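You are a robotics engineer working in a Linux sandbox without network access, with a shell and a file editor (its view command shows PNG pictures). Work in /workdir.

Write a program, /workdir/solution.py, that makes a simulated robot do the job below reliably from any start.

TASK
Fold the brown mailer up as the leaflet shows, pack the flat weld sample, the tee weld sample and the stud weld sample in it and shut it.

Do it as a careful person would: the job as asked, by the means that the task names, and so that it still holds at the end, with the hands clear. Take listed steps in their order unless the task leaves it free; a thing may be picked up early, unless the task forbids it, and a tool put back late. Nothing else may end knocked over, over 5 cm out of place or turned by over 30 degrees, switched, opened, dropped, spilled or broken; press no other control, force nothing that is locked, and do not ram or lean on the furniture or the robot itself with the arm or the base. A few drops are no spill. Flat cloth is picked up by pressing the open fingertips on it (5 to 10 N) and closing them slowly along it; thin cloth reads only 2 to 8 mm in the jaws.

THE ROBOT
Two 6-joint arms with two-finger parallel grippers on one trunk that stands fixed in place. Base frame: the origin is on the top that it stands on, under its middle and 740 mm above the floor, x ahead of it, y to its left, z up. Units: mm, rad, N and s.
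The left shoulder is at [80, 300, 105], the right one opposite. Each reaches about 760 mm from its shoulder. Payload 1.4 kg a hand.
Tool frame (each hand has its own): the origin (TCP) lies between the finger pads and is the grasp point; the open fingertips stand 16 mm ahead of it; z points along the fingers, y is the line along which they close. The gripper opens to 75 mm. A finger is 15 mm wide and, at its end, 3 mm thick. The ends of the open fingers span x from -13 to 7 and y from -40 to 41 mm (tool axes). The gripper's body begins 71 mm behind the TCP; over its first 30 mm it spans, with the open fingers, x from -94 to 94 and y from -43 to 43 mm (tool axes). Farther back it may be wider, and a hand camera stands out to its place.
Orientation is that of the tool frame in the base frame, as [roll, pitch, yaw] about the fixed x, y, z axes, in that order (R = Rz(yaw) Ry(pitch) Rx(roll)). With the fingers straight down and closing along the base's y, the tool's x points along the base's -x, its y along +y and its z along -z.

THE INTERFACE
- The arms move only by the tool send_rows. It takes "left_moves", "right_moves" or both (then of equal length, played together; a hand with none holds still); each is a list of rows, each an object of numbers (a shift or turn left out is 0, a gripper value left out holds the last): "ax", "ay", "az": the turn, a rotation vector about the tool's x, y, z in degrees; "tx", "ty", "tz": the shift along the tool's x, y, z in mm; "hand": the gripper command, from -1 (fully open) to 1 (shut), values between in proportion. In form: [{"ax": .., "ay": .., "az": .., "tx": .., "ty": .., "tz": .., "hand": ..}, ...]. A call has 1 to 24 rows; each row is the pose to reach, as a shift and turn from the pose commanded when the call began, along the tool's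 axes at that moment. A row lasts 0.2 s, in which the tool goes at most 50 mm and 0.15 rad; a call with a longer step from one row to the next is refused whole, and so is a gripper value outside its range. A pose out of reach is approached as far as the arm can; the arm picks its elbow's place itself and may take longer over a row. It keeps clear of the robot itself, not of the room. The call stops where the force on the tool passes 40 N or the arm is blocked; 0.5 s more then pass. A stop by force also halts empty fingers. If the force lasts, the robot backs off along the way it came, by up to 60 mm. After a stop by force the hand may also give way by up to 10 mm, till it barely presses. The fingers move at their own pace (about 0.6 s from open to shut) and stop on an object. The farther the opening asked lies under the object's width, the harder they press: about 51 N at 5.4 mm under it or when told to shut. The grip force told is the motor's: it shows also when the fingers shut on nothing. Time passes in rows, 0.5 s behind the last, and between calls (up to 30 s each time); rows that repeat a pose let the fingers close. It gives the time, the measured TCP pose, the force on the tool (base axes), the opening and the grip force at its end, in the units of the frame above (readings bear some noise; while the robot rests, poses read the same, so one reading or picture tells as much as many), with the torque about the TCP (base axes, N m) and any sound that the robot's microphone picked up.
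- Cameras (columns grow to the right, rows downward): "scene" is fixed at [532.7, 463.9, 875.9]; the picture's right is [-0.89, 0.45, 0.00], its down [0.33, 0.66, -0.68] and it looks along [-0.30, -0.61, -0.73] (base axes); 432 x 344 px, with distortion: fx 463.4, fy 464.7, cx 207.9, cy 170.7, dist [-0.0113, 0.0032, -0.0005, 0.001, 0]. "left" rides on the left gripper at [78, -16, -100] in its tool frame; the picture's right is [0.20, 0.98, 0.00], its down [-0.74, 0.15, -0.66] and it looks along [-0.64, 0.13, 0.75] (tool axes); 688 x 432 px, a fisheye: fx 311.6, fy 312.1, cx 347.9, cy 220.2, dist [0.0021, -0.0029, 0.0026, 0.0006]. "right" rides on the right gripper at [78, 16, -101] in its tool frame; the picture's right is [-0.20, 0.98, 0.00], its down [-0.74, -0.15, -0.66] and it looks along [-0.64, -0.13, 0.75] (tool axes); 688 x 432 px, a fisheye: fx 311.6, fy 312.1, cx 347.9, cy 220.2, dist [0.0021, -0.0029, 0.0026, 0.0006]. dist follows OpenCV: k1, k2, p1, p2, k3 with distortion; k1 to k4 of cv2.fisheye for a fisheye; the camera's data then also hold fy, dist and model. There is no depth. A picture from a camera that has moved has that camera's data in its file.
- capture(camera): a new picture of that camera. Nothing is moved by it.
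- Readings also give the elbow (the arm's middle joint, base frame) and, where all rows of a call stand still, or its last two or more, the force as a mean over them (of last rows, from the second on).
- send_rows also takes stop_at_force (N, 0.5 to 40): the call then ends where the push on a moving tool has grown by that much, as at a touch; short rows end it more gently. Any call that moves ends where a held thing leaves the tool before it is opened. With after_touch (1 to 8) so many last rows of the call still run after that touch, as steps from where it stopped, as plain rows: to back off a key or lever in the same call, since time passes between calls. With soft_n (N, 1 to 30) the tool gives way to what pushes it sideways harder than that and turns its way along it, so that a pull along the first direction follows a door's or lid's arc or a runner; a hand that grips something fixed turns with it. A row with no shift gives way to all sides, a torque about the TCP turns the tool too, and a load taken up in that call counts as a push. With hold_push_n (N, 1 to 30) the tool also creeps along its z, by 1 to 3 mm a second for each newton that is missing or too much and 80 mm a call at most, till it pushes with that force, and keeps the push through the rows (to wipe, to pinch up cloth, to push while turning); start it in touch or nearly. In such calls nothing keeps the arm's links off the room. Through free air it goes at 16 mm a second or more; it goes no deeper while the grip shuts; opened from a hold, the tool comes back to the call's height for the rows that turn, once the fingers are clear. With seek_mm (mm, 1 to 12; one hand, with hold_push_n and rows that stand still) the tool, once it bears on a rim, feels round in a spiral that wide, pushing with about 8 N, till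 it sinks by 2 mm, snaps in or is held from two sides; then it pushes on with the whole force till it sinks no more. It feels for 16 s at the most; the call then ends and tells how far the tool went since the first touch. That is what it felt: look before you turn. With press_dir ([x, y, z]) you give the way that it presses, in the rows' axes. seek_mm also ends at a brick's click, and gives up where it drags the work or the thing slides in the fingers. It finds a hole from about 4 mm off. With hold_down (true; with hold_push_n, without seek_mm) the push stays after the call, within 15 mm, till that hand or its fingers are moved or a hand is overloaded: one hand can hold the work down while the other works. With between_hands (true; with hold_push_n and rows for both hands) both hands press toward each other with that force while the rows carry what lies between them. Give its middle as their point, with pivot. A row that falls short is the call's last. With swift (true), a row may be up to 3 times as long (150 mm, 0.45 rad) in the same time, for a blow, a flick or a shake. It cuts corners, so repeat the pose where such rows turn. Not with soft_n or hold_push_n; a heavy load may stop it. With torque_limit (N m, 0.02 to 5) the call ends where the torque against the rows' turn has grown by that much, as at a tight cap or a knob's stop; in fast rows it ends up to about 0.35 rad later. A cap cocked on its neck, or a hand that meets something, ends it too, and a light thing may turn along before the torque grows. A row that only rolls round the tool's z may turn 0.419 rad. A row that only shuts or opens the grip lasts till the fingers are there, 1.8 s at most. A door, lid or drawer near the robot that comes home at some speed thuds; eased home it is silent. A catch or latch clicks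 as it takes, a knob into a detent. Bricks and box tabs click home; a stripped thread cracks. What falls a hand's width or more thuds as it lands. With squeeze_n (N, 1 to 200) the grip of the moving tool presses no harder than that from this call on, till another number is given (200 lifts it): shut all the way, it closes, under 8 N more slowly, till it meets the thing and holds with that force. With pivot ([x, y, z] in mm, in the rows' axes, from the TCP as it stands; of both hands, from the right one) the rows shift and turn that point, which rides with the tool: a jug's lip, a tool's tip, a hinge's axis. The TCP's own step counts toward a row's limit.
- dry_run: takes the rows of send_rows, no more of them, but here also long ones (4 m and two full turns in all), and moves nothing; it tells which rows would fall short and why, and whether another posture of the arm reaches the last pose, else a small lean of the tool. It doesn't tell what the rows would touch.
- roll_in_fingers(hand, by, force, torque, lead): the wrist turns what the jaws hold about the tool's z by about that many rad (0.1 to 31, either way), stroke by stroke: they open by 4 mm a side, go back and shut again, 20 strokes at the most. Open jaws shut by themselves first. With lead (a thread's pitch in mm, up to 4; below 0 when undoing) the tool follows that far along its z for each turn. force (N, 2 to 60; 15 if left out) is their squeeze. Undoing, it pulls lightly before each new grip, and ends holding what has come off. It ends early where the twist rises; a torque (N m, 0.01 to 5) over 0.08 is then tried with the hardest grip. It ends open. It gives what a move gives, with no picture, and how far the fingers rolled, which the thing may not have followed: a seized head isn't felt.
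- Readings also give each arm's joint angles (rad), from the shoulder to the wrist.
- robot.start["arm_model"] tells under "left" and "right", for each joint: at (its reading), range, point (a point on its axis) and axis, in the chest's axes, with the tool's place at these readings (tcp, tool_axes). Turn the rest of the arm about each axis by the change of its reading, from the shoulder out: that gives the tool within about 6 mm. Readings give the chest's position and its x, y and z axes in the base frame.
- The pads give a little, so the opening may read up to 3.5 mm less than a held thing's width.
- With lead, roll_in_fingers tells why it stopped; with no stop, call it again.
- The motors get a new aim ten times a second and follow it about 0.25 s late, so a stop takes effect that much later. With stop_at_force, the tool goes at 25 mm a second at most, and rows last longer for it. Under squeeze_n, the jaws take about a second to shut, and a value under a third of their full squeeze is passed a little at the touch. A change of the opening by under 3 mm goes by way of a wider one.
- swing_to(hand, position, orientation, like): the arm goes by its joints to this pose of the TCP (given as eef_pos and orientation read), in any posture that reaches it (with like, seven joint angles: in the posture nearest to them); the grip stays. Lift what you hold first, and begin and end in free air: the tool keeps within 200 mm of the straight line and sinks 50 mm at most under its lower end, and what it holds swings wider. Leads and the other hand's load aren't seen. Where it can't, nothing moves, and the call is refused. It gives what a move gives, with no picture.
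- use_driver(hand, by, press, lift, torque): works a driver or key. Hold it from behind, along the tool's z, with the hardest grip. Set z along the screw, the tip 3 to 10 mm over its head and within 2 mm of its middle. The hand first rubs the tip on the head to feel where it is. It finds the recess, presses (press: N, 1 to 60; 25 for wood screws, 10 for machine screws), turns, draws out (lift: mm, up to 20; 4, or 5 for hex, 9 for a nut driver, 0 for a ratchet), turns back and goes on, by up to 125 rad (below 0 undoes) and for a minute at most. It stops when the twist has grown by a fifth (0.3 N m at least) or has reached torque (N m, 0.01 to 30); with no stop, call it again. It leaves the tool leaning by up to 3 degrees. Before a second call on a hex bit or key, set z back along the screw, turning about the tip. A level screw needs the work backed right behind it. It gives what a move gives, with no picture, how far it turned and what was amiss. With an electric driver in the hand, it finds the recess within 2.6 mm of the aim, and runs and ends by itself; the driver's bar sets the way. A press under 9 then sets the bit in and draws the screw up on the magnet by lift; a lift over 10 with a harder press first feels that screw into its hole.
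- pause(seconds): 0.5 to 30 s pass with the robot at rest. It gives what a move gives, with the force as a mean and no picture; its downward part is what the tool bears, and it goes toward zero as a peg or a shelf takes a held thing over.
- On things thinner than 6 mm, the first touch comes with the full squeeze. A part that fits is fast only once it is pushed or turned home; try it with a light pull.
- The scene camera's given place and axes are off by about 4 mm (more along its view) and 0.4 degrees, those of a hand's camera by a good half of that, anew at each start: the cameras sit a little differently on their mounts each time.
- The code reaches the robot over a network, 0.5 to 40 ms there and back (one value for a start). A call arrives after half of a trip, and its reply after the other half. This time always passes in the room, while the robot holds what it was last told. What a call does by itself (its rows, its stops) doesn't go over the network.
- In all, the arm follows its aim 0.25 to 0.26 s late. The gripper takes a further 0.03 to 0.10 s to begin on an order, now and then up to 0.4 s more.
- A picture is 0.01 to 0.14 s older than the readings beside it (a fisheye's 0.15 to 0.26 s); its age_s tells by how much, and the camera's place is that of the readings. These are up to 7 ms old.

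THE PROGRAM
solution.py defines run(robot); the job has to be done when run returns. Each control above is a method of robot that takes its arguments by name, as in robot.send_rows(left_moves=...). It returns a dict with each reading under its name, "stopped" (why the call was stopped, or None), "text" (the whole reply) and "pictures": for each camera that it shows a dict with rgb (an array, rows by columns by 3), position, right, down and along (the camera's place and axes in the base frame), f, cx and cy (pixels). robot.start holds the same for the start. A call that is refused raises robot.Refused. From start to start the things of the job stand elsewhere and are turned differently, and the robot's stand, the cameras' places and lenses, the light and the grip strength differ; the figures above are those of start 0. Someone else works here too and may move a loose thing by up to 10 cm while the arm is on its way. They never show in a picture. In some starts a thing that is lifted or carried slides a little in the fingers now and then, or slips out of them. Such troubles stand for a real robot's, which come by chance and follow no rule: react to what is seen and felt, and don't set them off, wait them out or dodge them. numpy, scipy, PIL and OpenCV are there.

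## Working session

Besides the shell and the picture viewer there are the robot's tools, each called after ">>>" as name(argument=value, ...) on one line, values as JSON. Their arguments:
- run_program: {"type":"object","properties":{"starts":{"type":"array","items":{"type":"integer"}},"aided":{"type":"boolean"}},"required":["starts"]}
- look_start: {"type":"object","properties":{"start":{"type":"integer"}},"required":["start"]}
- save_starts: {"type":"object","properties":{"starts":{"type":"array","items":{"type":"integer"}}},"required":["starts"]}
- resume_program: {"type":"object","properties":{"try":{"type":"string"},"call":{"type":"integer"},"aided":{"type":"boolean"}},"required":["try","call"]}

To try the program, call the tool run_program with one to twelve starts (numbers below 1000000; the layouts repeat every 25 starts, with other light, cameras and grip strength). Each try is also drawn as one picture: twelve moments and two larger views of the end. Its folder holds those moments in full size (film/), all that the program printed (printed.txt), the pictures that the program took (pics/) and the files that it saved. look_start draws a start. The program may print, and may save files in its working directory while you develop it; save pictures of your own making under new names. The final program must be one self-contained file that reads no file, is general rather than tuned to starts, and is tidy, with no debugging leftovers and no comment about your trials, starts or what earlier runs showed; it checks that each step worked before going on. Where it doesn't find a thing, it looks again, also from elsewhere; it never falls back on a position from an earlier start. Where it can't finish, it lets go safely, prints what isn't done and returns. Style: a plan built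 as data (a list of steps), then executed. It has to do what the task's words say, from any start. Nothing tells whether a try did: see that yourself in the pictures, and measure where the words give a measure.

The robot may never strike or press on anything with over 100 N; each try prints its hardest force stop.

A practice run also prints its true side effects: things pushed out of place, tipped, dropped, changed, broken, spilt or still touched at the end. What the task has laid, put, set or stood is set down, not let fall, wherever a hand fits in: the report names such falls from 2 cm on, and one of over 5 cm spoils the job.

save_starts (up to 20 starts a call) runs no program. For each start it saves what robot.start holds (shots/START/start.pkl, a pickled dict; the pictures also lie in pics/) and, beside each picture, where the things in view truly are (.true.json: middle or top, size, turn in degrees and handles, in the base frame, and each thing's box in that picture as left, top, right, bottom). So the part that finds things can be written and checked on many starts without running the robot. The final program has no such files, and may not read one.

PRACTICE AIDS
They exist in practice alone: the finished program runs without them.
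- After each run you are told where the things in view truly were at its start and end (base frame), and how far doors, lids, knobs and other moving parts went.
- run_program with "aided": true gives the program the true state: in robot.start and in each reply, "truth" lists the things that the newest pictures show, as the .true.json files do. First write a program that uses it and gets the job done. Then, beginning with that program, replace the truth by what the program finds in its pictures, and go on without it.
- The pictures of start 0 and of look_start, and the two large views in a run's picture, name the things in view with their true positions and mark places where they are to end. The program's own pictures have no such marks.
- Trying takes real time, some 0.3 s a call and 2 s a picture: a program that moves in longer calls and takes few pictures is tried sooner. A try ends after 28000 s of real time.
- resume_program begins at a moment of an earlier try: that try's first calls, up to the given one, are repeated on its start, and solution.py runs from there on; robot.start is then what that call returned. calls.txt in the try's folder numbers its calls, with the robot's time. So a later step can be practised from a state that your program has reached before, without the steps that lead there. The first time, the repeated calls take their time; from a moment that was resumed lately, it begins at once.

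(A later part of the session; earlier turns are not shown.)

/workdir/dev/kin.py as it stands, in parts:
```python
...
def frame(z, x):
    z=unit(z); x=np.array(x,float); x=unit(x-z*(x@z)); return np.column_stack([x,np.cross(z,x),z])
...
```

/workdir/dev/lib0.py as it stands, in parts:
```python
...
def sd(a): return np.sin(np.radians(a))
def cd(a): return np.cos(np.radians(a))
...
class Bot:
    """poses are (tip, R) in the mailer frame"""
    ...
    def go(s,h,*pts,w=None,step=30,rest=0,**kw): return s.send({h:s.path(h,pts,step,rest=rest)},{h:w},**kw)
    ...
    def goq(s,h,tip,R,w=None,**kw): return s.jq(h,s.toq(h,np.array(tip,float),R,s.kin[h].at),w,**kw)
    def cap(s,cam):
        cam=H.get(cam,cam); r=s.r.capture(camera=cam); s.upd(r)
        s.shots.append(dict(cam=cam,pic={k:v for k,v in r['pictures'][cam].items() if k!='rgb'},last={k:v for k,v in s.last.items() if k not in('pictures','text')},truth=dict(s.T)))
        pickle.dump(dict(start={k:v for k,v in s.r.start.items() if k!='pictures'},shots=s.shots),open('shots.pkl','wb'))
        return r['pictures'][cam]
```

```bash
cd /workdir/dev; cat kin.py cam.py body.py lib0.py
```

```text
import numpy as np, cv2, time, json, os, pickle
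from scipy.spatial.transform import Rotation as Rot
np.set_printoptions(suppress=True, precision=1, linewidth=200)
def rpy(o): return Rot.from_euler('xyz', o).as_matrix()
def unit(v): v=np.array(v,float); return v/np.linalg.norm(v)
def frame(z, x):
    z=unit(z); x=np.array(x,float); x=unit(x-z*(x@z)); return np.column_stack([x,np.cross(z,x),z])
def rot(axis,a):
    x,y,z=axis; c,s=np.cos(a),np.sin(a); C=1-c
    return np.array([[c+x*x*C,x*y*C-z*s,x*z*C+y*s],[y*x*C+z*s,c+y*y*C,y*z*C-x*s],[z*x*C-y*s,z*y*C+x*s,c+z*z*C]])
def rvec(R): return cv2.Rodrigues(np.ascontiguousarray(R))[0].ravel()
J=[0,1,3,4,5,6]
class Kin:
    def __init__(s,start,h):
        m=start['arm_model'][h]; c=np.array(start['chest position'])
        s.at=np.array(m['at'])[J]; s.rng=np.array(m['range'])[J]
        s.pt=np.array(m['point'])[J]+c; s.ax=np.array([unit(a) for a in np.array(m['axis'])[J]])
        s.tcp=np.array(m['tcp'])+c
        u,_,v=np.linalg.svd(np.array(m['tool_axes']).T); s.R=u@v
    def fk(s,q,full=False):
        R=np.eye(3); t=np.zeros(3); P=[];A=[];Rs=[]
        for i in range(6):
            p=R@s.pt[i]+t; P.append(p); A.append(R@s.ax[i])
            R=R@rot(s.ax[i],q[i]-s.at[i]); t=p-R@s.pt[i]; Rs.append(R)
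        if full: return R@s.tcp+t,R@s.R,np.array(P),np.array(A)
        return R@s.tcp+t,R@s.R
    def ik(s,p,R,q0=None,it=40):
        q=(s.at if q0 is None else np.array(q0)).copy()
        for k in range(it):
            pp,RR,P,A=s.fk(q,True)
            e=np.r_[p-pp,200*rvec(R@RR.T)]
            if np.abs(e).max()<0.05: break
            Jm=np.vstack([np.cross(A,pp-P).T,200*A.T])
            d=Jm.T@np.linalg.solve(Jm@Jm.T+25*np.eye(6),e)
            q=np.clip(q+d*min(1,0.5/np.abs(d).max()),s.rng[:,0]-0.5,s.rng[:,1]+0.5)
        return q,np.linalg.norm(e),np.minimum(q-s.rng[:,0],s.rng[:,1]-q).min()
def project(pic,P):
    P=np.asarray(P,float); d=P-np.asarray(pic['position']); x=d@np.asarray(pic['right']); y=d@np.asarray(pic['down']); z=d@np.asarray(pic['along'])
    k=pic['dist']
    if pic['model']=='fisheye':
        r=np.hypot(x,y)+1e-9; t=np.arctan2(r,z); t2=t*t
        s=t*(1+t2*(k[0]+t2*(k[1]+t2*(k[2]+t2*k[3]))))/r; u,v=x*s,y*s
    else:
        z=np.maximum(z,1); x,y=x/z,y/z; r2=np.minimum(x*x+y*y,2); s=1+r2*(k[0]+r2*(k[1]+r2*k[4]))
        u=x*s+2*k[2]*x*y+k[3]*(r2+2*x*x); v=y*s+k[2]*(r2+2*y*y)+2*k[3]*x*y
    return np.stack([pic['f']*u+pic['cx'],pic['fy']*v+pic['cy']],-1)
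def rays(pic,uv):
    uv=np.asarray(uv,float); u=(uv[...,0]-pic['cx'])/pic['f']; v=(uv[...,1]-pic['cy'])/pic['fy']; k=pic['dist']
    if pic['model']=='fisheye':
        r=np.hypot(u,v)+1e-9; t=r
        for _ in range(5): t2=t*t; t=r/(1+t2*(k[0]+t2*(k[1]+t2*(k[2]+t2*k[3]))))
        x,y,z=np.sin(t)*u/r,np.sin(t)*v/r,np.cos(t)
    else:
        x,y=u,v
        for _ in range(5):
            r2=x*x+y*y; s=1+r2*(k[0]+r2*(k[1]+r2*k[4]))
            x,y=(u-2*k[2]*x*y-k[3]*(r2+2*x*x))/s,(v-k[2]*(r2+2*y*y)-2*k[3]*x*y)/s
        z=np.ones_like(x)
    d=x[...,None]*np.asarray(pic['right'])+y[...,None]*np.asarray(pic['down'])+z[...,None]*np.asarray(pic['along'])
    return d/np.linalg.norm(d,axis=-1,keepdims=True)
def on_plane(pic,uv,z=0):
    d=rays(pic,uv); p=np.asarray(pic['position']); return p+d*((z-p[2])/d[...,2])[...,None]
def loadpic(path):
    p=json.load(open(path+'.json')); p['rgb']=cv2.imread(path+'.png')[...,::-1].copy()
    for k in('position','right','down','along'): p[k]=np.array(p[k])
    return p
def topview(pic,x0,x1,y0,y1,s,z=0):
    X,Y=np.meshgrid(np.arange(x0,x1,s),np.arange(y1,y0,-s)); uv=project(pic,np.stack([X,Y,X*0+z],-1)).astype(np.float32)
    return cv2.remap(pic['rgb'],uv[...,0],uv[...,1],cv2.INTER_LINEAR)
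def hand_spheres(w,side):
    S=[]
    for s in(-1,1):
        y=s*w/2
        for x,z,r in((4,13,3),(-2,13,3),(3,5,4),(-7,5,4),(2,-7,6),(-15,-7,6),(0,-24,9),(-26,-24,9),(-3,-45,13),(-28,-45,13),(-50,-50,11)): S.append((x,y+s*(r-2),z,r))
        for x in(-5,-42,-78): S.append((x,s*max(32,w/2+20),-74,17))
    for x in(-5,-42,-78): S.append((x,0,-76,18))
    for z in(-110,-140,-172): S.append((-44,0,z,31))
    S+=[(-80,0,-102,15),(10,4*side,-118,8),(35,8*side,-113,8),(58,12*side,-108,8),(81,16*side,-103,16)]
    return np.array(S,float)
def arm_spheres(k,q,w,side):
    p,R,P,A=k.fk(q,True); S=hand_spheres(w,side); out=[np.c_[p+S[:,:3]@R.T,S[:,3]]]
    a=A[4]*np.sign((P[4]-P[5])@A[4]); c=P[4]-a*((P[4]-P[5])@a)
    L=[(*(c+a*55),34),(*(c+a*82),34),(*P[3],46),(*((P[3]+c+a*50)/2),36),(*P[2],48)]
    n=np.cross(A[2],P[3]-P[2]); n=unit(n*np.sign(n[2]+1e-9) if abs(n[2])>1e-6 else n)
    for t in(.2,.4,.6,.8): L+=[(*(P[2]+(P[3]-P[2])*t),38),(*(P[1]+(P[2]-P[1])*t),36)]
    L+=[(*P[1],48),(P[0][0],P[0][1],40,45)]
    return np.vstack(out+[np.array(L)])
def gap(A,B):
    d=np.linalg.norm(A[:,None,:3]-B[None,:,:3],axis=2)-A[:,None,3]-B[None,:,3]; return d.min()
POLE=np.array([(0,0,20,50),(0,0,60,40)]+[(0,0,z,20) for z in range(100,600,30)],float)
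LOG=open('log.txt','w')
def print(*a): LOG.write(' '.join(str(x) for x in a)+'\n'); LOG.flush()
TIP=np.array([5.,0,16])
CAL={3:dict(right=[0.37,-0.35,1.4,-0.36,0.23,0.03],left=[-1.03,1.58,-1.44,4.2,3.87,0.97]),13:dict(right=[-0.8,-1.2,2.19,-1.13,-2.65,-0.61],left=[-0.54,0.11,0.94,0.64,-0.09,1.82])}
FLEX=np.array([0,.63,-2.26,12.2,3.9,0])/1000
def sd(a): return np.sin(np.radians(a))
def cd(a): return np.cos(np.radians(a))
def grav(k,q):
    p,R,P,A=k.fk(q,True); ms=[(1.3,(P[1]+P[2])/2,2),(1.0,(P[2]+P[3])/2,3),(0.45,(P[3]+P[4])/2,4),(0.4,P[5],5),(0.8,p+R@[-35,0,-80],6)]
    return np.array([sum(A[j]@np.cross(c-P[j],[0,0,-9.81*m]) for m,c,n in ms if j<n)/1000 for j in range(6)])
H=dict(L='left',R='right')
class Bot:
    """poses are (tip, R) in the mailer frame"""
    def __init__(s, robot, cal=3):
        s.r=robot; s.last=robot.start; s.shots=[]; s.bad=0; s.to={h:TIP.copy() for h in H}
        st=robot.start if 'arm_model' in robot.start else pickle.load(open(f'/workdir/shots/{cal}/start.pkl','rb'))
        s.kin={h:Kin(st,H[h]) for h in H}; s.off={h:np.radians(CAL[cal][H[h]]) for h in H}
        s.cmd={h:s.meas(h) for h in H}; s.T={}; s.upd(); s.reframe()
    def upd(s,r=None):
        for t in (r or s.last).get('truth',[]): s.T[t['name'].replace('brown mailer ','')]=t
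    def reframe(s):
        m=s.T['brown mailer']; s.c=np.array([*m['centre'][:2],0.]); s.M=rot([0,0,1],np.radians(m['yaw']))
    def meas(s,h): return np.array(s.last[H[h]+'_eef_pos']),rpy(s.last[H[h]+'_orientation'])
    def q(s,h): return np.array(s.last[H[h]+'_joint angles'])[J]
    def totrue(s,h,pose):
        k=s.kin[h]; q=k.ik(*pose,s.q(h))[0]; p,R=k.fk(q+s.off[h]+FLEX*grav(k,q)); return s.M.T@(p+R@s.to[h]-s.c),s.M.T@R
    def toq(s,h,tip,R,q0):
        k=s.kin[h]; R=s.M@R; q,e,_=k.ik(s.c+s.M@tip-R@s.to[h],R,q0,80); q=q-s.off[h]-FLEX*grav(k,q)
        if e>1 or np.minimum(q-k.rng[:,0],k.rng[:,1]-q).min()<0.02: print('  IK warn',h,tip,round(e,1),np.round(q,2).tolist())
        return q
    def tip(s,h): return s.totrue(h,s.meas(h))
    def goal(s,h): return s.totrue(h,s.cmd[h])
    def send(s,paths,hands={},tag='',**kw):
        n=max(len(v) for v in paths.values()); paths={h:v+[v[-1]]*(n-len(v)) for h,v in paths.items()}
        for k in range(0,n,24):
            a={}
            for h,v in paths.items():
                p0,R0=s.cmd[h]; rows=[]
                for p,R in v[k:k+24]:
                    row=dict(zip(('tx','ty','tz','ax','ay','az'),map(float,np.r_[R0.T@(p-p0),np.degrees(rvec(R0.T@R))])))
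                    if hands.get(h) is not None: row['hand']=float(1-2*hands[h]/75)
                    rows.append(row)
                a[H[h]+'_moves']=rows; s.cmd[h]=(p,R)
            s.last=s.r.send_rows(**a,**kw); s.upd()
            odd=[(k,v) for k,v in s.last.items() if not k.startswith(('left_','right_','chest','clock','text','stopped','truth','pictures','stops so')) and 'allow a turn' not in k]
            if odd: print('  ',[v for k,v in odd])
            if s.last['stopped'] or any('reach' in k for k,v in odd):
                print('  STOP',s.last['stopped']); s.bad+=any('reach' in k for k,v in odd)
                if s.bad>2: raise SystemExit
                for h in paths: s.cmd[h]=s.meas(h)
                break
        for h in paths:
            g=s.goal(h)[0]
            print(f"{s.last['clock']:.0f}",tag,h,g,'e',s.tip(h)[0]-g,'F',np.round(s.M.T@s.last[H[h]+'_contact_force']).astype(int),*(['w',s.last[H[h]+'_width']] if h in hands and hands[h] is not None else []),s.state(),s.clear())
        return s.last
    def clear(s):
        S={h:arm_spheres(s.kin[h],s.q(h)+s.off[h],s.last[H[h]+'_width'],1 if h=='R' else -1) for h in H}; g=gap(S['L'],S['R'])
        return f'GAP{g:.0f}' if g<15 else ''
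    def state(s):
        m=s.T['brown mailer']; d=s.M.T@(m['centre']-s.c); y=(m['yaw']-np.degrees(np.arctan2(s.M[1,0],s.M[0,0]))+180)%360-180
        cur={t['name'].replace('brown mailer ','') for t in s.last.get('truth',[])}
        return (f"M{d[0]:.0f},{d[1]:.0f},{d[2]:.0f},{y:.0f},t{m['tilt']} " if np.abs(d-[0,0,2]).max()>1.5 or abs(y)>1.5 else '')+' '.join(''.join(w[0] for w in k.split())+('=' if k in cur else '?')+f"{t['now']:.0f}" for k,t in sorted(s.T.items()) if 'now' in t and abs(t['now'])>1)
    def path(s,h,pts,step=30,rstep=0.12,rest=0):
        p0,R0=s.goal(h); q=s.q(h); out=[]
        for pt in pts:
            p,R=(np.array(pt[0],float),pt[1]) if len(pt)==2 else (np.array(pt,float),R0)
            rv=rvec(R0.T@R); n=max(1,int(np.ceil(max(np.linalg.norm(p-p0)/step,np.linalg.norm(rv)/rstep))))
            for i in range(1,n+1):
                q=s.toq(h,p0+(p-p0)*i/n,R0@Rot.from_rotvec(rv*i/n).as_matrix(),q); out.append(s.kin[h].fk(q))
            p0,R0=p,R
        return out+[out[-1]]*rest
    def go(s,h,*pts,w=None,step=30,rest=0,**kw): return s.send({h:s.path(h,pts,step,rest=rest)},{h:w},**kw)
    def go2(s,L,R,wl=None,wr=None,step=30,rest=0,**kw): return s.send({'L':s.path('L',L,step,rest=rest),'R':s.path('R',R,step,rest=rest)},{'L':wl,'R':wr},**kw)
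    def jq(s,h,q1,w=None,**kw):
        k=s.kin[h]; q0=k.ik(*s.cmd[h],s.q(h))[0]; n=1; q1=np.array(q1)
        while True:
            poses=[k.fk(q0+(q1-q0)*i/n) for i in range(n+1)]
            if all(np.linalg.norm(a[0]-b[0])<40 and np.linalg.norm(rvec(a[1].T@b[1]))<0.13 for a,b in zip(poses,poses[1:])): break
            n+=1
        return s.send({h:poses[1:]},{h:w},**kw)
    def goq(s,h,tip,R,w=None,**kw): return s.jq(h,s.toq(h,np.array(tip,float),R,s.kin[h].at),w,**kw)
    def cap(s,cam):
        cam=H.get(cam,cam); r=s.r.capture(camera=cam); s.upd(r)
        s.shots.append(dict(cam=cam,pic={k:v for k,v in r['pictures'][cam].items() if k!='rgb'},last={k:v for k,v in s.last.items() if k not in('pictures','text')},truth=dict(s.T)))
        pickle.dump(dict(start={k:v for k,v in s.r.start.items() if k!='pictures'},shots=s.shots),open('shots.pkl','wb'))
        return r['pictures'][cam]
```

View /workdir/start0/pics/000_scene.png

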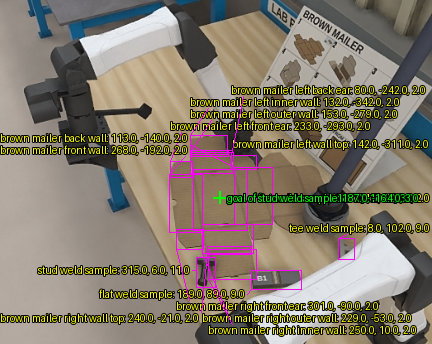

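```bash
cd /workdir; sed -i 's/^TIP=np.array(\[5.,0,16\])/TIP=np.array([1.5,0,16])/' dev/lib0.py; dev/mk <<'E'
def run(robot):
    b=Bot(robot,3)
    def P(th,w,z=-3,X=-35,Y=-46):
        R=frame((0,-sd(th),-cd(th)),(-1,0,0)); return np.array([X,Y,z])-R[:,1]*w/2,R
    b.goq('R',*P(-4,75,50,Y=-44),w=75); b.cap('R')
    b.go('R',P(-4,75,12,Y=-44),rest=2)
    b.go('R',P(-4,75,-3,Y=-44),step=5,rest=2); b.cap('R')
    b.go('R',P(-4,75,-3,Y=-44),w=55,rest=8,squeeze_n=10); b.cap('R')
    w=b.last['right_width']
    for th in(4,10,20,30,45):
        b.go('R',P(th,w,-3,Y=-113+w),rest=1)
        if th in(10,45): b.cap('R')
    b.cap('scene')
    b.go('R',P(45,w,-3,Y=-113+w),w=75,rest=4,squeeze_n=200)
    b.go('R',P(45,w,60,Y=-10),rest=2); b.cap('R')
    b.go('R',P(45,w,60,Y=-10),rest=20)
E
```

```text
(no output)
```

>>> run_program(starts=[3], aided=true)

```text
start 3: the program ran to its end; ended at 23 s after 19 calls; force stops 0; side effects: none; picture: runs/014_start3/film.png
truly, at the start (base frame, mm): brown mailer middle [223.0, -50.0, 2.0], turned 75.0 degrees; flat weld sample middle [326.0, 233.0, 9.0], turned 83.0 degrees; brown mailer inside top [219.0, -49.0, 3.0], turned 75.0 degrees; tee weld sample middle [134.0, 122.0, 9.0], turned -169.0 degrees; stud weld sample middle [-3.0, 135.0, 11.0], turned 159.0 degrees; brown mailer left front ear middle [274.0, -174.0, 2.0], turned to -0.0 degrees (shut 90.0, open 0.0); brown mailer right inner wall middle [271.0, 130.0, 2.0], turned to -0.0 degrees (shut 90.0, open 0.0); brown mailer right wall top middle [262.0, 98.0, 2.0], turned to -0.0 degrees (shut 90.0, open 0.0); brown mailer left inner wall middle [176.0, -229.0, 2.0], turned to -0.0 degrees (shut 90.0, open 0.0); brown mailer left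 wall top middle [184.0, -198.0, 2.0], turned to -0.0 degrees (shut 90.0, open 0.0); brown mailer left outer wall middle [193.0, -165.0, 2.0], turned to -0.0 degrees (shut 90.0, open 0.0); brown mailer front wall middle [302.0, -71.0, 2.0], turned to 0.0 degrees (shut 90.0, open 0.0); brown mailer right front ear middle [328.0, 34.0, 2.0], turned to -0.0 degrees (shut 90.0, open 0.0); brown mailer right outer wall middle [253.0, 65.0, 2.0], turned to -0.0 degrees (shut 90.0, open 0.0); brown mailer right back ear middle [173.0, 75.0, 2.0], turned to 0.0 degrees (shut 90.0, open 0.0); brown mailer left back ear middle [118.0, -133.0, 2.0], turned to 0.0 degrees (shut 90.0, open 0.0)
truly, at the end (base frame, mm): brown mailer middle [228.0, -52.0, 2.0], turned 75.0 degrees; flat weld sample middle [326.0, 233.0, 9.0], turned 83.0 degrees; brown mailer inside top [224.0, -51.0, 3.0], turned 75.0 degrees; tee weld sample middle [134.0, 122.0, 9.0], turned -169.0 degrees; stud weld sample middle [-3.0, 135.0, 11.0], turned 159.0 degrees; brown mailer front wall middle [307.0, -72.0, 2.0], turned to 0.1 degrees (shut 90.0, open 0.0); brown mailer left outer wall middle [198.0, -167.0, 2.0], turned to 0.0 degrees (shut 90.0, open 0.0); brown mailer left front ear middle [279.0, -176.0, 2.0], turned to 0.0 degrees (shut 90.0, open 0.0); brown mailer back wall middle [149.0, -31.0, 2.0], turned to -0.0 degrees (shut 90.0, open 0.0); brown mailer left wall top middle [190.0, -199.0, 2.0], turned to -0.0 degrees (shut 90.0, open 0.0); brown mailer left back ear middle [123.0, -135.0, 2.0], turned to 0.0 degrees (shut 90.0, open 0.0); brown mailer left inner wall middle [181.0, -231.0, 2.0], turned to -0.0 degrees (shut 90.0, open 0.0); brown mailer right outer wall middle [258.0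, 64.0, 2.0], turned to 0.0 degrees (shut 90.0, open 0.0); brown mailer right front ear middle [333.0, 32.0, 2.0], turned to 0.0 degrees (shut 90.0, open 0.0); brown mailer right back ear middle [177.0, 73.0, 2.0], turned to 0.0 degrees (shut 90.0, open 0.0); brown mailer lid middle [71.0, -11.0, 2.0], turned to 0.0 degrees (shut 90.0, open 0.0)
truly, parts that move: brown mailer left front ear turns from 90 (shut) to 0 (open) degrees: -0 at the start, -0 to -0 on the way, 0 at the end; brown mailer right inner wall turns from 90 (shut) to 0 (open) degrees: -0 at the start, -0 to -0 on the way, -0 at the end; brown mailer right wall top turns from 90 (shut) to 0 (open) degrees: -0 at the start, -0 to -0 on the way, -0 at the end; brown mailer left inner wall turns from 90 (shut) to 0 (open) degrees: -0 at the start, -0 to -0 on the way, -0 at the end; brown mailer left wall top turns from 90 (shut) to 0 (open) degrees: -0 at the start, -0 to -0 on the way, -0 at the end; brown mailer left outer wall turns from 90 (shut) to 0 (open) degrees: -0 at the start, -0 to -0 on the way, 0 at the end; brown mailer front wall turns from 90 (shut) to 0 (open) degrees: 0 at the start, 0 to 5.8 on the way, 0.1 at the end; brown mailer right front ear turns from 90 (shut) to 0 (open) degrees: -0 at the start, -0 to -0 on the way, 0 at the end
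```

```bash
cd /workdir; dev/last 3 0.6
```

```text
3 R [-35 -81.4 47.4] e [-3.8 -0.4 -2.7] F [5 -4 0] w 75.0 
4 R [-35 -81.4 9.4] e [-0.4 0.5 0.9] F [-1 0 3] 
6 R [-35 -81.4 -5.6] e [-3.2 0.3 5.3] F [4 0 14] 
9 R [-35 -81.4 -5.6] e [-2.5 -1.5 4.8] F [-1 -1 13] w 55.9 M-0,-2,2,0,t0 
11 R [-35 -85 -1] e [-2.6 1.6 3.9] F [4 -4 12] M-0,-2,2,0,t0 fw=6 
12 R [-35 -84.6 1.9] e [-3.2 1.1 4.2] F [3 -2 15] M-0,-2,2,0,t0 
13 R [-35 -83.4 6.6] e [-3.5 0.6 4.9] F [4 1 16] M-0,-2,2,0,t0 
14 R [-35 -81.3 11 ] e [-3.2 0.7 6.4] F [2 3 12] M-0,-2,2,0,t0 
15 R [-35 -76.9 16.8] e [-2.7 -3.5 7.7] F [0 1 9] M-0,-6,2,0,t0 
17 R [-35 -76.9 16.8] e [-2.7 -8.6 14.8] F [-2 3 10] w 74.1 M-0,-6,2,0,t0 
18 R [-35 -29.8 79.8] e [0.1 -1.4 -1.6] F [0 -1 -4] M-1,-5,2,0,t0 
23 R [-35 -29.8 79.8] e [0.2 -1.2 -1.2] F [0 -1 -2] M-1,-5,2,0,t0 
/workdir/runs/014_start3
```

View /tmp/m.png

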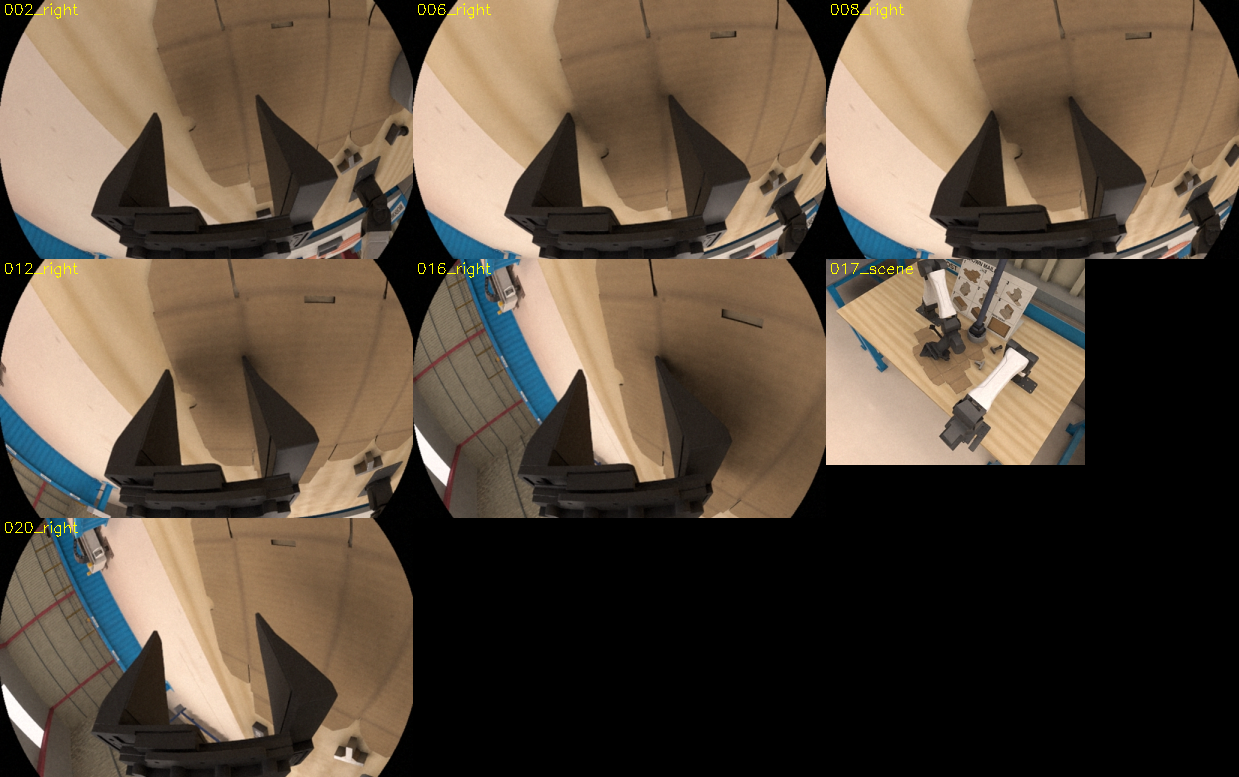

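```bash
cd /workdir; dev/mk <<'E'
def run(robot):
    b=Bot(robot,3)
    def P(th,w,z=-3,X=-35,Y=-46):
        R=frame((0,-sd(th),-cd(th)),(-1,0,0)); return np.array([X,Y,z])-R[:,1]*w/2,R
    b.goq('R',*P(-2,75,50,Y=-41),w=75); b.cap('R')
    b.go('R',P(-2,75,12,Y=-41),rest=2)
    b.go('R',P(-2,75,-7,Y=-41),step=5,rest=2); b.cap('R')
    b.go('R',P(-2,75,-7,Y=-41),w=66,rest=8,squeeze_n=8); b.cap('R')
    w=b.last['right_width']
    for th in(4,10,20,30,45):
        b.go('R',P(th,w,-7,Y=-113+w),rest=1,w=66 if th<20 else 63)
        if th in(10,45): b.cap('R')
    b.cap('scene')
    b.go('R',P(45,w,-7,Y=-113+w),w=75,rest=4,squeeze_n=200)
    b.go('R',P(45,w,60,Y=-30),rest=2); b.cap('R')
    b.go('R',P(45,w,60,Y=-30),rest=20)
E
```

```text
(no output)
```

>>> run_program(starts=[3], aided=true)

```text
start 3: the program ran to its end; ended at 23 s after 19 calls; force stops 0; side effects: none; picture: runs/015_start3/film.png
truly, at the start (base frame, mm): brown mailer middle [223.0, -50.0, 2.0], turned 75.0 degrees; flat weld sample middle [326.0, 233.0, 9.0], turned 83.0 degrees; brown mailer inside top [219.0, -49.0, 3.0], turned 75.0 degrees; tee weld sample middle [134.0, 122.0, 9.0], turned -169.0 degrees; stud weld sample middle [-3.0, 135.0, 11.0], turned 159.0 degrees; brown mailer left front ear middle [274.0, -174.0, 2.0], turned to -0.0 degrees (shut 90.0, open 0.0); brown mailer right inner wall middle [271.0, 130.0, 2.0], turned to -0.0 degrees (shut 90.0, open 0.0); brown mailer right wall top middle [262.0, 98.0, 2.0], turned to -0.0 degrees (shut 90.0, open 0.0); brown mailer left inner wall middle [176.0, -229.0, 2.0], turned to -0.0 degrees (shut 90.0, open 0.0); brown mailer left wall top middle [184.0, -198.0, 2.0], turned to -0.0 degrees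 (shut 90.0, open 0.0); brown mailer left outer wall middle [193.0, -165.0, 2.0], turned to -0.0 degrees (shut 90.0, open 0.0); brown mailer front wall middle [302.0, -71.0, 2.0], turned to 0.0 degrees (shut 90.0, open 0.0); brown mailer right front ear middle [328.0, 34.0, 2.0], turned to -0.0 degrees (shut 90.0, open 0.0); brown mailer right outer wall middle [253.0, 65.0, 2.0], turned to -0.0 degrees (shut 90.0, open 0.0); brown mailer right back ear middle [173.0, 75.0, 2.0], turned to 0.0 degrees (shut 90.0, open 0.0); brown mailer left back ear middle [118.0, -133.0, 2.0], turned to 0.0 degrees (shut 90.0, open 0.0)
truly, at the end (base frame, mm): brown mailer middle [230.0, -53.0, 2.0], turned 75.0 degrees; flat weld sample middle [326.0, 233.0, 9.0], turned 83.0 degrees; brown mailer inside top [226.0, -52.0, 3.0], turned 75.0 degrees; tee weld sample middle [134.0, 122.0, 9.0], turned -169.0 degrees; stud weld sample middle [-3.0, 135.0, 11.0], turned 159.0 degrees; brown mailer front wall middle [309.0, -73.0, 2.0], turned to 0.3 degrees (shut 90.0, open 0.0); brown mailer left front ear middle [281.0, -177.0, 2.0], turned to 0.0 degrees (shut 90.0, open 0.0); brown mailer left outer wall middle [200.0, -168.0, 2.0], turned to 0.1 degrees (shut 90.0, open 0.0); brown mailer left wall top middle [191.0, -201.0, 2.0], turned to -0.0 degrees (shut 90.0, open 0.0); brown mailer back wall middle [150.0, -32.0, 2.0], turned to -0.0 degrees (shut 90.0, open 0.0); brown mailer left back ear middle [125.0, -137.0, 2.0], turned to 0.0 degrees (shut 90.0, open 0.0); brown mailer right front ear middle [335.0, 31.0, 2.0], turned to 0.0 degrees (shut 90.0, open 0.0); brown mailer left inner wall middle [183.0, -233.0, 2.0], turned to -0.0 degrees (shut 90.0, open 0.0);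 brown mailer right outer wall middle [260.0, 62.0, 2.0], turned to 0.1 degrees (shut 90.0, open 0.0); brown mailer right back ear middle [179.0, 72.0, 2.0], turned to 0.0 degrees (shut 90.0, open 0.0); brown mailer right wall top middle [268.0, 95.0, 2.0], turned to -0.0 degrees (shut 90.0, open 0.0)
truly, parts that move: brown mailer left front ear turns from 90 (shut) to 0 (open) degrees: -0 at the start, -0 to -0 on the way, 0 at the end; brown mailer right inner wall turns from 90 (shut) to 0 (open) degrees: -0 at the start, -0 to -0 on the way, -0 at the end; brown mailer right wall top turns from 90 (shut) to 0 (open) degrees: -0 at the start, -0 to -0 on the way, -0 at the end; brown mailer left inner wall turns from 90 (shut) to 0 (open) degrees: -0 at the start, -0 to -0 on the way, -0 at the end; brown mailer left wall top turns from 90 (shut) to 0 (open) degrees: -0 at the start, -0 to -0 on the way, -0 at the end; brown mailer left outer wall turns from 90 (shut) to 0 (open) degrees: -0 at the start, -0 to 0.1 on the way, 0.1 at the end; brown mailer front wall turns from 90 (shut) to 0 (open) degrees: 0 at the start, 0 to 13.4 on the way, 0.3 at the end; brown mailer right front ear turns from 90 (shut) to 0 (open) degrees: -0 at the start, -0 to -0 on the way, 0 at the end
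```

```bash
cd /workdir; dev/last 3 0.6
```

```text
3 R [-35 -78.4 48.7] e [-5.4 0.7 -2.3] F [6 -5 0] w 75.0 
4 R [-35 -78.5 10.7] e [-0.4 1.1 0.9] F [-1 0 3] 
6 R [-35.1 -78.5 -8.3] e [-2.7 2.1 7.1] F [4 -2 18] 
9 R [-35 -78.5 -8.3] e [-2.8 3.1 7.3] F [4 -3 19] w 69.1 
10 R [-35 -78.4 -4.6] e [-2.9 3.1 7.2] F [3 -3 21] w 68.9 fw=6 
11 R [-35 -77.9 -1 ] e [-3.1 3.3 7.4] F [2 -1 22] w 68.6 fw=13 
12 R [-35 -76.4 4.8] e [-3.1 2.8 7.5] F [2 3 24] w 63.1 M-0,-2,2,0,t0 
14 R [-35 -73.8 10.3] e [-2.8 2.3 7.9] F [3 7 20] w 63.1 M-0,-2,2,0,t0 
15 R [-35 -68.3 17.4] e [-3.3 -4.9 10.1] F [2 3 10] w 63.0 M-1,-8,2,0,t0 
17 R [-35 -68.3 17.4] e [-2.9 -8.1 14.1] F [-5 1 11] w 74.4 M-1,-8,2,0,t0 
18 R [-35 -54.4 84.4] e [-0.4 -1.6 -1.5] F [1 -1 -3] M-1,-8,2,0,t0 
23 R [-35 -54.4 84.5] e [-0.3 -1.4 -0.6] F [1 -1 -3] M-1,-8,2,0,t0 
/workdir/runs/015_start3
```

View /tmp/m.png

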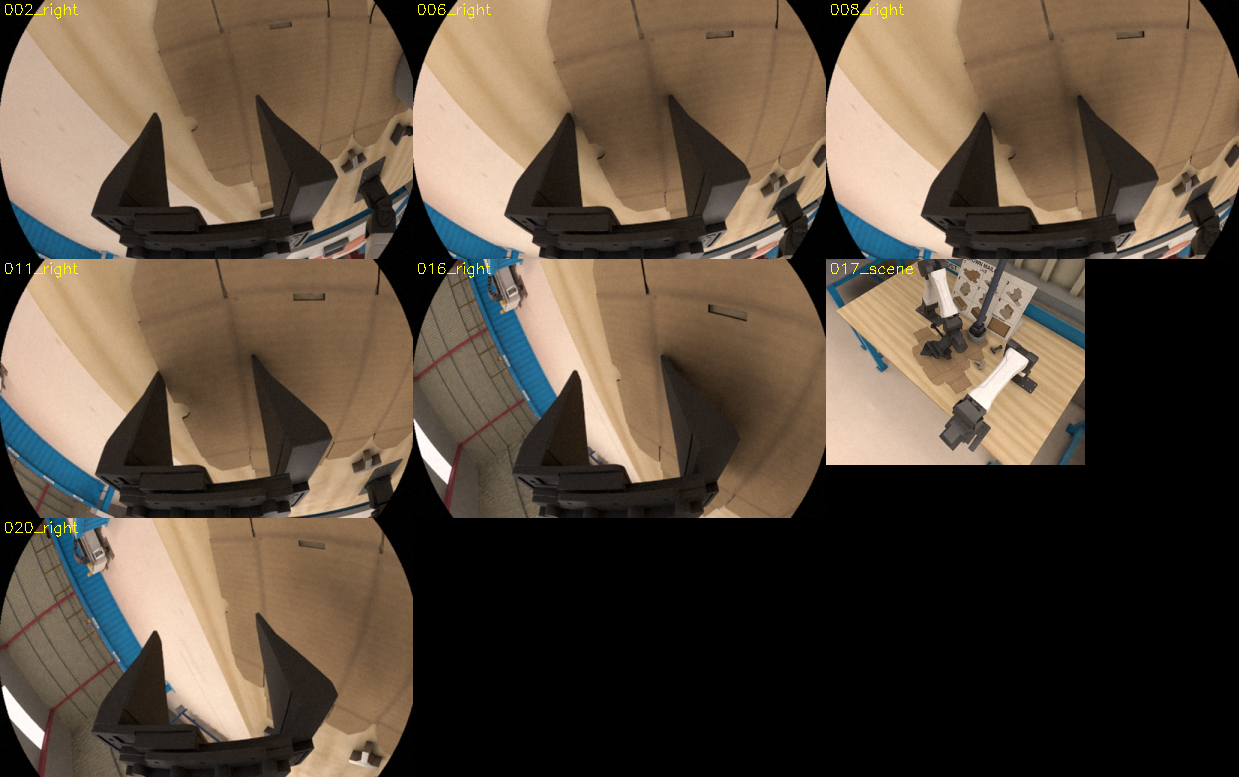

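```bash
cd /workdir; dev/mk <<'E'
def run(robot):
    b=Bot(robot,3)
    def P(th,w,z=-3,X=-35,Y=-46):
        R=frame((0,-sd(th),-cd(th)),(-1,0,0)); return np.array([X,Y,z])-R[:,1]*w/2,R
    b.goq('R',*P(-2,75,50,Y=-41),w=75); b.cap('R')
    b.go('R',P(-2,75,12,Y=-41),rest=2)
    b.go('R',P(-2,75,-7,Y=-41),step=5,rest=2)
    b.go('R',P(-2,75,-7,Y=-41),w=56,rest=8,squeeze_n=8)
    w=b.last['right_width']
    for th in(10,20,30,40,50,58):
        b.go('R',P(th,w,-7-th/10,Y=-111+w+th/10),w=56)
        if th in(30,58): b.cap('R')
    b.cap('scene')
    b.go('R',P(58,w,-3,Y=-111+w),w=75,rest=4,squeeze_n=200)
    b.go('R',P(58,w,40,Y=0),rest=2); b.cap('R')
    b.go('R',P(58,w,40,Y=0),rest=20)
E
```

```text
(no output)
```

>>> run_program(starts=[3], aided=true)

```text
start 3: the program ran to its end; ended at 28 s after 18 calls; force stops 0; side effects: none; picture: runs/016_start3/film.png
truly, at the start (base frame, mm): brown mailer middle [223.0, -50.0, 2.0], turned 75.0 degrees; flat weld sample middle [326.0, 233.0, 9.0], turned 83.0 degrees; brown mailer inside top [219.0, -49.0, 3.0], turned 75.0 degrees; tee weld sample middle [134.0, 122.0, 9.0], turned -169.0 degrees; stud weld sample middle [-3.0, 135.0, 11.0], turned 159.0 degrees; brown mailer left front ear middle [274.0, -174.0, 2.0], turned to -0.0 degrees (shut 90.0, open 0.0); brown mailer right inner wall middle [271.0, 130.0, 2.0], turned to -0.0 degrees (shut 90.0, open 0.0); brown mailer right wall top middle [262.0, 98.0, 2.0], turned to -0.0 degrees (shut 90.0, open 0.0); brown mailer left inner wall middle [176.0, -229.0, 2.0], turned to -0.0 degrees (shut 90.0, open 0.0); brown mailer left wall top middle [184.0, -198.0, 2.0], turned to -0.0 degrees (shut 90.0, open 0.0); brown mailer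 left outer wall middle [193.0, -165.0, 2.0], turned to -0.0 degrees (shut 90.0, open 0.0); brown mailer front wall middle [302.0, -71.0, 2.0], turned to 0.0 degrees (shut 90.0, open 0.0); brown mailer right front ear middle [328.0, 34.0, 2.0], turned to -0.0 degrees (shut 90.0, open 0.0); brown mailer right outer wall middle [253.0, 65.0, 2.0], turned to -0.0 degrees (shut 90.0, open 0.0); brown mailer right back ear middle [173.0, 75.0, 2.0], turned to 0.0 degrees (shut 90.0, open 0.0); brown mailer left back ear middle [118.0, -133.0, 2.0], turned to 0.0 degrees (shut 90.0, open 0.0)
truly, at the end (base frame, mm): brown mailer middle [229.0, -51.0, 2.0], turned 75.0 degrees; flat weld sample middle [326.0, 233.0, 9.0], turned 83.0 degrees; brown mailer inside top [225.0, -50.0, 3.0], turned 75.0 degrees; tee weld sample middle [134.0, 122.0, 9.0], turned -169.0 degrees; stud weld sample middle [-3.0, 135.0, 11.0], turned 159.0 degrees; brown mailer front wall middle [308.0, -72.0, 2.0], turned to 0.1 degrees (shut 90.0, open 0.0); brown mailer left outer wall middle [198.0, -166.0, 2.0], turned to 0.0 degrees (shut 90.0, open 0.0); brown mailer back wall middle [150.0, -30.0, 2.0], turned to -0.0 degrees (shut 90.0, open 0.0); brown mailer left front ear middle [279.0, -176.0, 2.0], turned to 0.1 degrees (shut 90.0, open 0.0); brown mailer left back ear middle [123.0, -134.0, 2.0], turned to 0.0 degrees (shut 90.0, open 0.0); brown mailer left wall top middle [189.0, -199.0, 2.0], turned to -0.0 degrees (shut 90.0, open 0.0); brown mailer right outer wall middle [260.0, 64.0, 2.0], turned to 0.0 degrees (shut 90.0, open 0.0); brown mailer left inner wall middle [181.0, -230.0, 2.0], turned to -0.0 degrees (shut 90.0, open 0.0); brown mailer right front ear middle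 [335.0, 32.0, 2.0], turned to 0.0 degrees (shut 90.0, open 0.0); brown mailer right back ear middle [179.0, 74.0, 2.0], turned to 0.0 degrees (shut 90.0, open 0.0); brown mailer lid middle [72.0, -9.0, 2.0], turned to -0.0 degrees (shut 90.0, open 0.0)
truly, parts that move: brown mailer left front ear turns from 90 (shut) to 0 (open) degrees: -0 at the start, -0 to 0.1 on the way, 0.1 at the end; brown mailer right inner wall turns from 90 (shut) to 0 (open) degrees: -0 at the start, -0 to -0 on the way, -0 at the end; brown mailer right wall top turns from 90 (shut) to 0 (open) degrees: -0 at the start, -0 to -0 on the way, -0 at the end; brown mailer left inner wall turns from 90 (shut) to 0 (open) degrees: -0 at the start, -0 to -0 on the way, -0 at the end; brown mailer left wall top turns from 90 (shut) to 0 (open) degrees: -0 at the start, -0 to -0 on the way, -0 at the end; brown mailer left outer wall turns from 90 (shut) to 0 (open) degrees: -0 at the start, -0 to 0.1 on the way, 0 at the end; brown mailer front wall turns from 90 (shut) to 0 (open) degrees: 0 at the start, 0 to 0.1 on the way, 0.1 at the end; brown mailer right front ear turns from 90 (shut) to 0 (open) degrees: -0 at the start, -0 to -0 on the way, 0 at the end
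```

```bash
cd /workdir; dev/last 3 0.6
```

```text
3 R [-35 -78.4 48.7] e [-5.3 0.9 -1.8] F [6 -5 0] w 75.0 
4 R [-35 -78.5 10.7] e [-0.3 1.3 0.7] F [-1 0 3] 
6 R [-35 -78.5 -8.3] e [-2.8 2.4 7.1] F [3 -2 17] 
13 R [-35 -78.5 -8.3] e [-3 3.3 7 ] F [4 -2 18] w 69.8 
14 R [-35 -74.6 -1.9] e [-3.5 3.6 7.4] F [2 1 22] w 57.5 M1,-2,2,0,t0 
16 R [-35 -72 2.9] e [-3.2 1.2 8.8] F [0 5 26] w 59.5 M1,-2,2,0,t0 
17 R [-35 -68.4 7.5] e [-3 0.5 9.1] F [3 8 24] w 56.2 M-0,-3,2,0,t0 
18 R [-35 -63.9 11.4] e [-2.6 -2.7 10.5] F [1 7 18] w 56.2 M-1,-5,2,0,t0 
19 R [-35 -58.6 14.8] e [-2.2 -4.7 11.8] F [0 3 11] w 56.2 M-0,-7,2,0,t0 
20 R [-35 -53.9 16.8] e [-1.7 -5.3 12.4] F [-3 1 8] w 56.1 M-0,-7,2,0,t0 
21 R [-35 -59.7 26.6] e [-2.2 -4.1 11.4] F [4 3 4] w 74.6 M-0,-7,2,0,t0 
23 R [-35 -18.5 69.7] e [3 -3.3 -0.2] F [0 0 -3] M1,-6,2,0,t0 
28 R [-35 -18.5 69.6] e [2.9 -3.1 0.5] F [1 0 -3] M1,-6,2,0,t0 
/workdir/runs/016_start3
```

View /tmp/m.png

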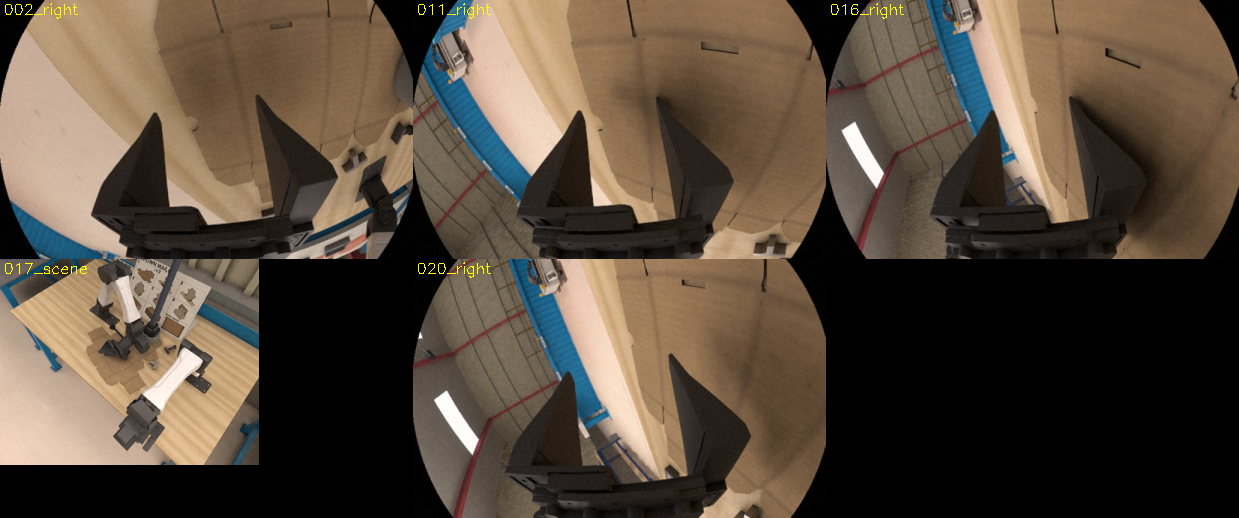

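```bash
cd /workdir; dev/mk <<'E'
def run(robot):
    b=Bot(robot,3)
    def P(th,w,z=-3,X=-35,Y=-46):
        R=frame((0,-sd(th),-cd(th)),(-1,0,0)); return np.array([X,Y,z])-R[:,1]*w/2,R
    b.goq('R',*P(-3,75,50,Y=-41),w=75); b.cap('R')
    b.go('R',P(-3,75,12,Y=-41),rest=2)
    b.go('R',P(-3,75,-8,Y=-41),step=5,rest=2)
    b.go('R',P(-3,75,-8,Y=-41),w=56,rest=1,squeeze_n=11)
    b.go('R',*[P(th,68,-8,Y=-44.5) for th in np.arange(-3,5,.5)],w=56)
    w=b.last['right_width']
    for th in(10,20,30,40,50,58):
        b.go('R',P(th,w,-8-th/10,Y=-111+w+th/10),w=56)
        if th in(30,58): b.cap('R')
    b.cap('scene')
    b.go('R',P(58,w,-3,Y=-111+w),w=75,rest=4,squeeze_n=200)
    b.go('R',P(58,w,40,Y=0),rest=2); b.cap('R')
    b.go('R',P(58,w,40,Y=0),rest=20)
E
```

```text
(no output)
```

>>> run_program(starts=[3], aided=true)

```text
start 3: the program ran to its end; ended at 30 s after 19 calls; force stops 0; side effects: none; picture: runs/017_start3/film.png
truly, at the start (base frame, mm): brown mailer middle [223.0, -50.0, 2.0], turned 75.0 degrees; flat weld sample middle [326.0, 233.0, 9.0], turned 83.0 degrees; brown mailer inside top [219.0, -49.0, 3.0], turned 75.0 degrees; tee weld sample middle [134.0, 122.0, 9.0], turned -169.0 degrees; stud weld sample middle [-3.0, 135.0, 11.0], turned 159.0 degrees; brown mailer left front ear middle [274.0, -174.0, 2.0], turned to -0.0 degrees (shut 90.0, open 0.0); brown mailer right inner wall middle [271.0, 130.0, 2.0], turned to -0.0 degrees (shut 90.0, open 0.0); brown mailer right wall top middle [262.0, 98.0, 2.0], turned to -0.0 degrees (shut 90.0, open 0.0); brown mailer left inner wall middle [176.0, -229.0, 2.0], turned to -0.0 degrees (shut 90.0, open 0.0); brown mailer left wall top middle [184.0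, -198.0, 2.0], turned to -0.0 degrees (shut 90.0, open 0.0); brown mailer left outer wall middle [193.0, -165.0, 2.0], turned to -0.0 degrees (shut 90.0, open 0.0); brown mailer front wall middle [302.0, -71.0, 2.0], turned to 0.0 degrees (shut 90.0, open 0.0); brown mailer right front ear middle [328.0, 34.0, 2.0], turned to -0.0 degrees (shut 90.0, open 0.0); brown mailer right outer wall middle [253.0, 65.0, 2.0], turned to -0.0 degrees (shut 90.0, open 0.0); brown mailer right back ear middle [173.0, 75.0, 2.0], turned to 0.0 degrees (shut 90.0, open 0.0); brown mailer left back ear middle [118.0, -133.0, 2.0], turned to 0.0 degrees (shut 90.0, open 0.0)
truly, at the end (base frame, mm): brown mailer middle [227.0, -49.0, 2.0], turned 75.0 degrees; flat weld sample middle [326.0, 233.0, 9.0], turned 83.0 degrees; brown mailer inside top [223.0, -48.0, 3.0], turned 75.0 degrees; tee weld sample middle [134.0, 122.0, 9.0], turned -169.0 degrees; stud weld sample middle [-3.0, 135.0, 11.0], turned 159.0 degrees; brown mailer front wall middle [306.0, -70.0, 2.0], turned to 0.2 degrees (shut 90.0, open 0.0); brown mailer left outer wall middle [196.0, -164.0, 2.0], turned to 0.0 degrees (shut 90.0, open 0.0); brown mailer back wall middle [147.0, -28.0, 2.0], turned to -0.0 degrees (shut 90.0, open 0.0); brown mailer left front ear middle [277.0, -174.0, 2.0], turned to 0.1 degrees (shut 90.0, open 0.0); brown mailer left back ear middle [121.0, -133.0, 2.0], turned to 0.0 degrees (shut 90.0, open 0.0); brown mailer left wall top middle [188.0, -197.0, 2.0], turned to -0.0 degrees (shut 90.0, open 0.0); brown mailer left inner wall middle [179.0, -229.0, 2.0], turned to -0.0 degrees (shut 90.0, open 0.0); brown mailer right outer wall middle [257.0, 66.0, 2.0], turned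 to 0.0 degrees (shut 90.0, open 0.0); brown mailer right front ear middle [332.0, 34.0, 2.0], turned to 0.0 degrees (shut 90.0, open 0.0); brown mailer right back ear middle [176.0, 75.0, 2.0], turned to 0.1 degrees (shut 90.0, open 0.0); brown mailer lid middle [69.0, -8.0, 2.0], turned to 0.0 degrees (shut 90.0, open 0.0)
truly, parts that move: brown mailer left front ear turns from 90 (shut) to 0 (open) degrees: -0 at the start, -0 to 0.1 on the way, 0.1 at the end; brown mailer right inner wall turns from 90 (shut) to 0 (open) degrees: -0 at the start, -0 to -0 on the way, -0 at the end; brown mailer right wall top turns from 90 (shut) to 0 (open) degrees: -0 at the start, -0 to -0 on the way, -0 at the end; brown mailer left inner wall turns from 90 (shut) to 0 (open) degrees: -0 at the start, -0 to -0 on the way, -0 at the end; brown mailer left wall top turns from 90 (shut) to 0 (open) degrees: -0 at the start, -0 to -0 on the way, -0 at the end; brown mailer left outer wall turns from 90 (shut) to 0 (open) degrees: -0 at the start, -0 to 0.1 on the way, 0 at the end; brown mailer front wall turns from 90 (shut) to 0 (open) degrees: 0 at the start, 0 to 7.2 on the way, 0.2 at the end; brown mailer right front ear turns from 90 (shut) to 0 (open) degrees: -0 at the start, -0 to -0 on the way, 0 at the end
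```

```bash
cd /workdir; dev/last 3 0.6
```

```text
3 R [-35 -78.4 48.1] e [-4.7 1.1 -2.6] F [6 -5 0] w 75.0 
4 R [-35 -78.4 10.1] e [-0.5 1.4 1.3] F [-1 0 3] 
6 R [-35 -78.4 -9.9] e [-3.3 1.1 8.3] F [2 4 21] 
12 R [-35 -78.4 -9.9] e [-3.3 1.3 8.3] F [4 -3 20] w 68.8 M-0,-2,2,0,t0 
16 R [-35 -78.4 -5.3] e [-3.3 1.9 7.9] F [3 -3 22] w 68.5 M-0,-2,2,0,t0 fw=7 
17 R [-35 -75.2 -3 ] e [-4.5 0.5 8.6] F [1 0 24] w 57.3 M-0,-2,2,0,t0 
18 R [-35 -72.7 1.7] e [-3.2 -1 9.9] F [2 4 24] w 55.9 M-0,-3,2,0,t0 
19 R [-35 -69.2 6.1] e [-2.7 -1.7 10.9] F [2 6 20] w 55.8 M-0,-3,2,0,t0 
20 R [-35 -64.7 10 ] e [-2.5 -4.4 12.2] F [1 4 16] w 55.7 M0,-5,2,0,t0 
21 R [-35 -59.5 13.3] e [-2.3 -5.7 13 ] F [-1 2 11] w 55.7 M-0,-6,2,0,t0 
22 R [-35 -54.8 15.3] e [-2.3 -6.2 13.8] F [-1 1 8] w 55.7 M-0,-6,2,0,t0 
24 R [-35 -60.6 26.1] e [-2.7 -6.5 11.5] F [4 4 5] w 74.3 M-0,-7,2,0,t0 
25 R [-35 -18.1 69.1] e [0.2 -3.6 -1.3] F [0 -1 -2] M2,-4,2,0,t0 
30 R [-35 -18.1 69.1] e [0.3 -3.6 -1.1] F [-1 0 -2] M2,-4,2,0,t0 
/workdir/runs/017_start3
```

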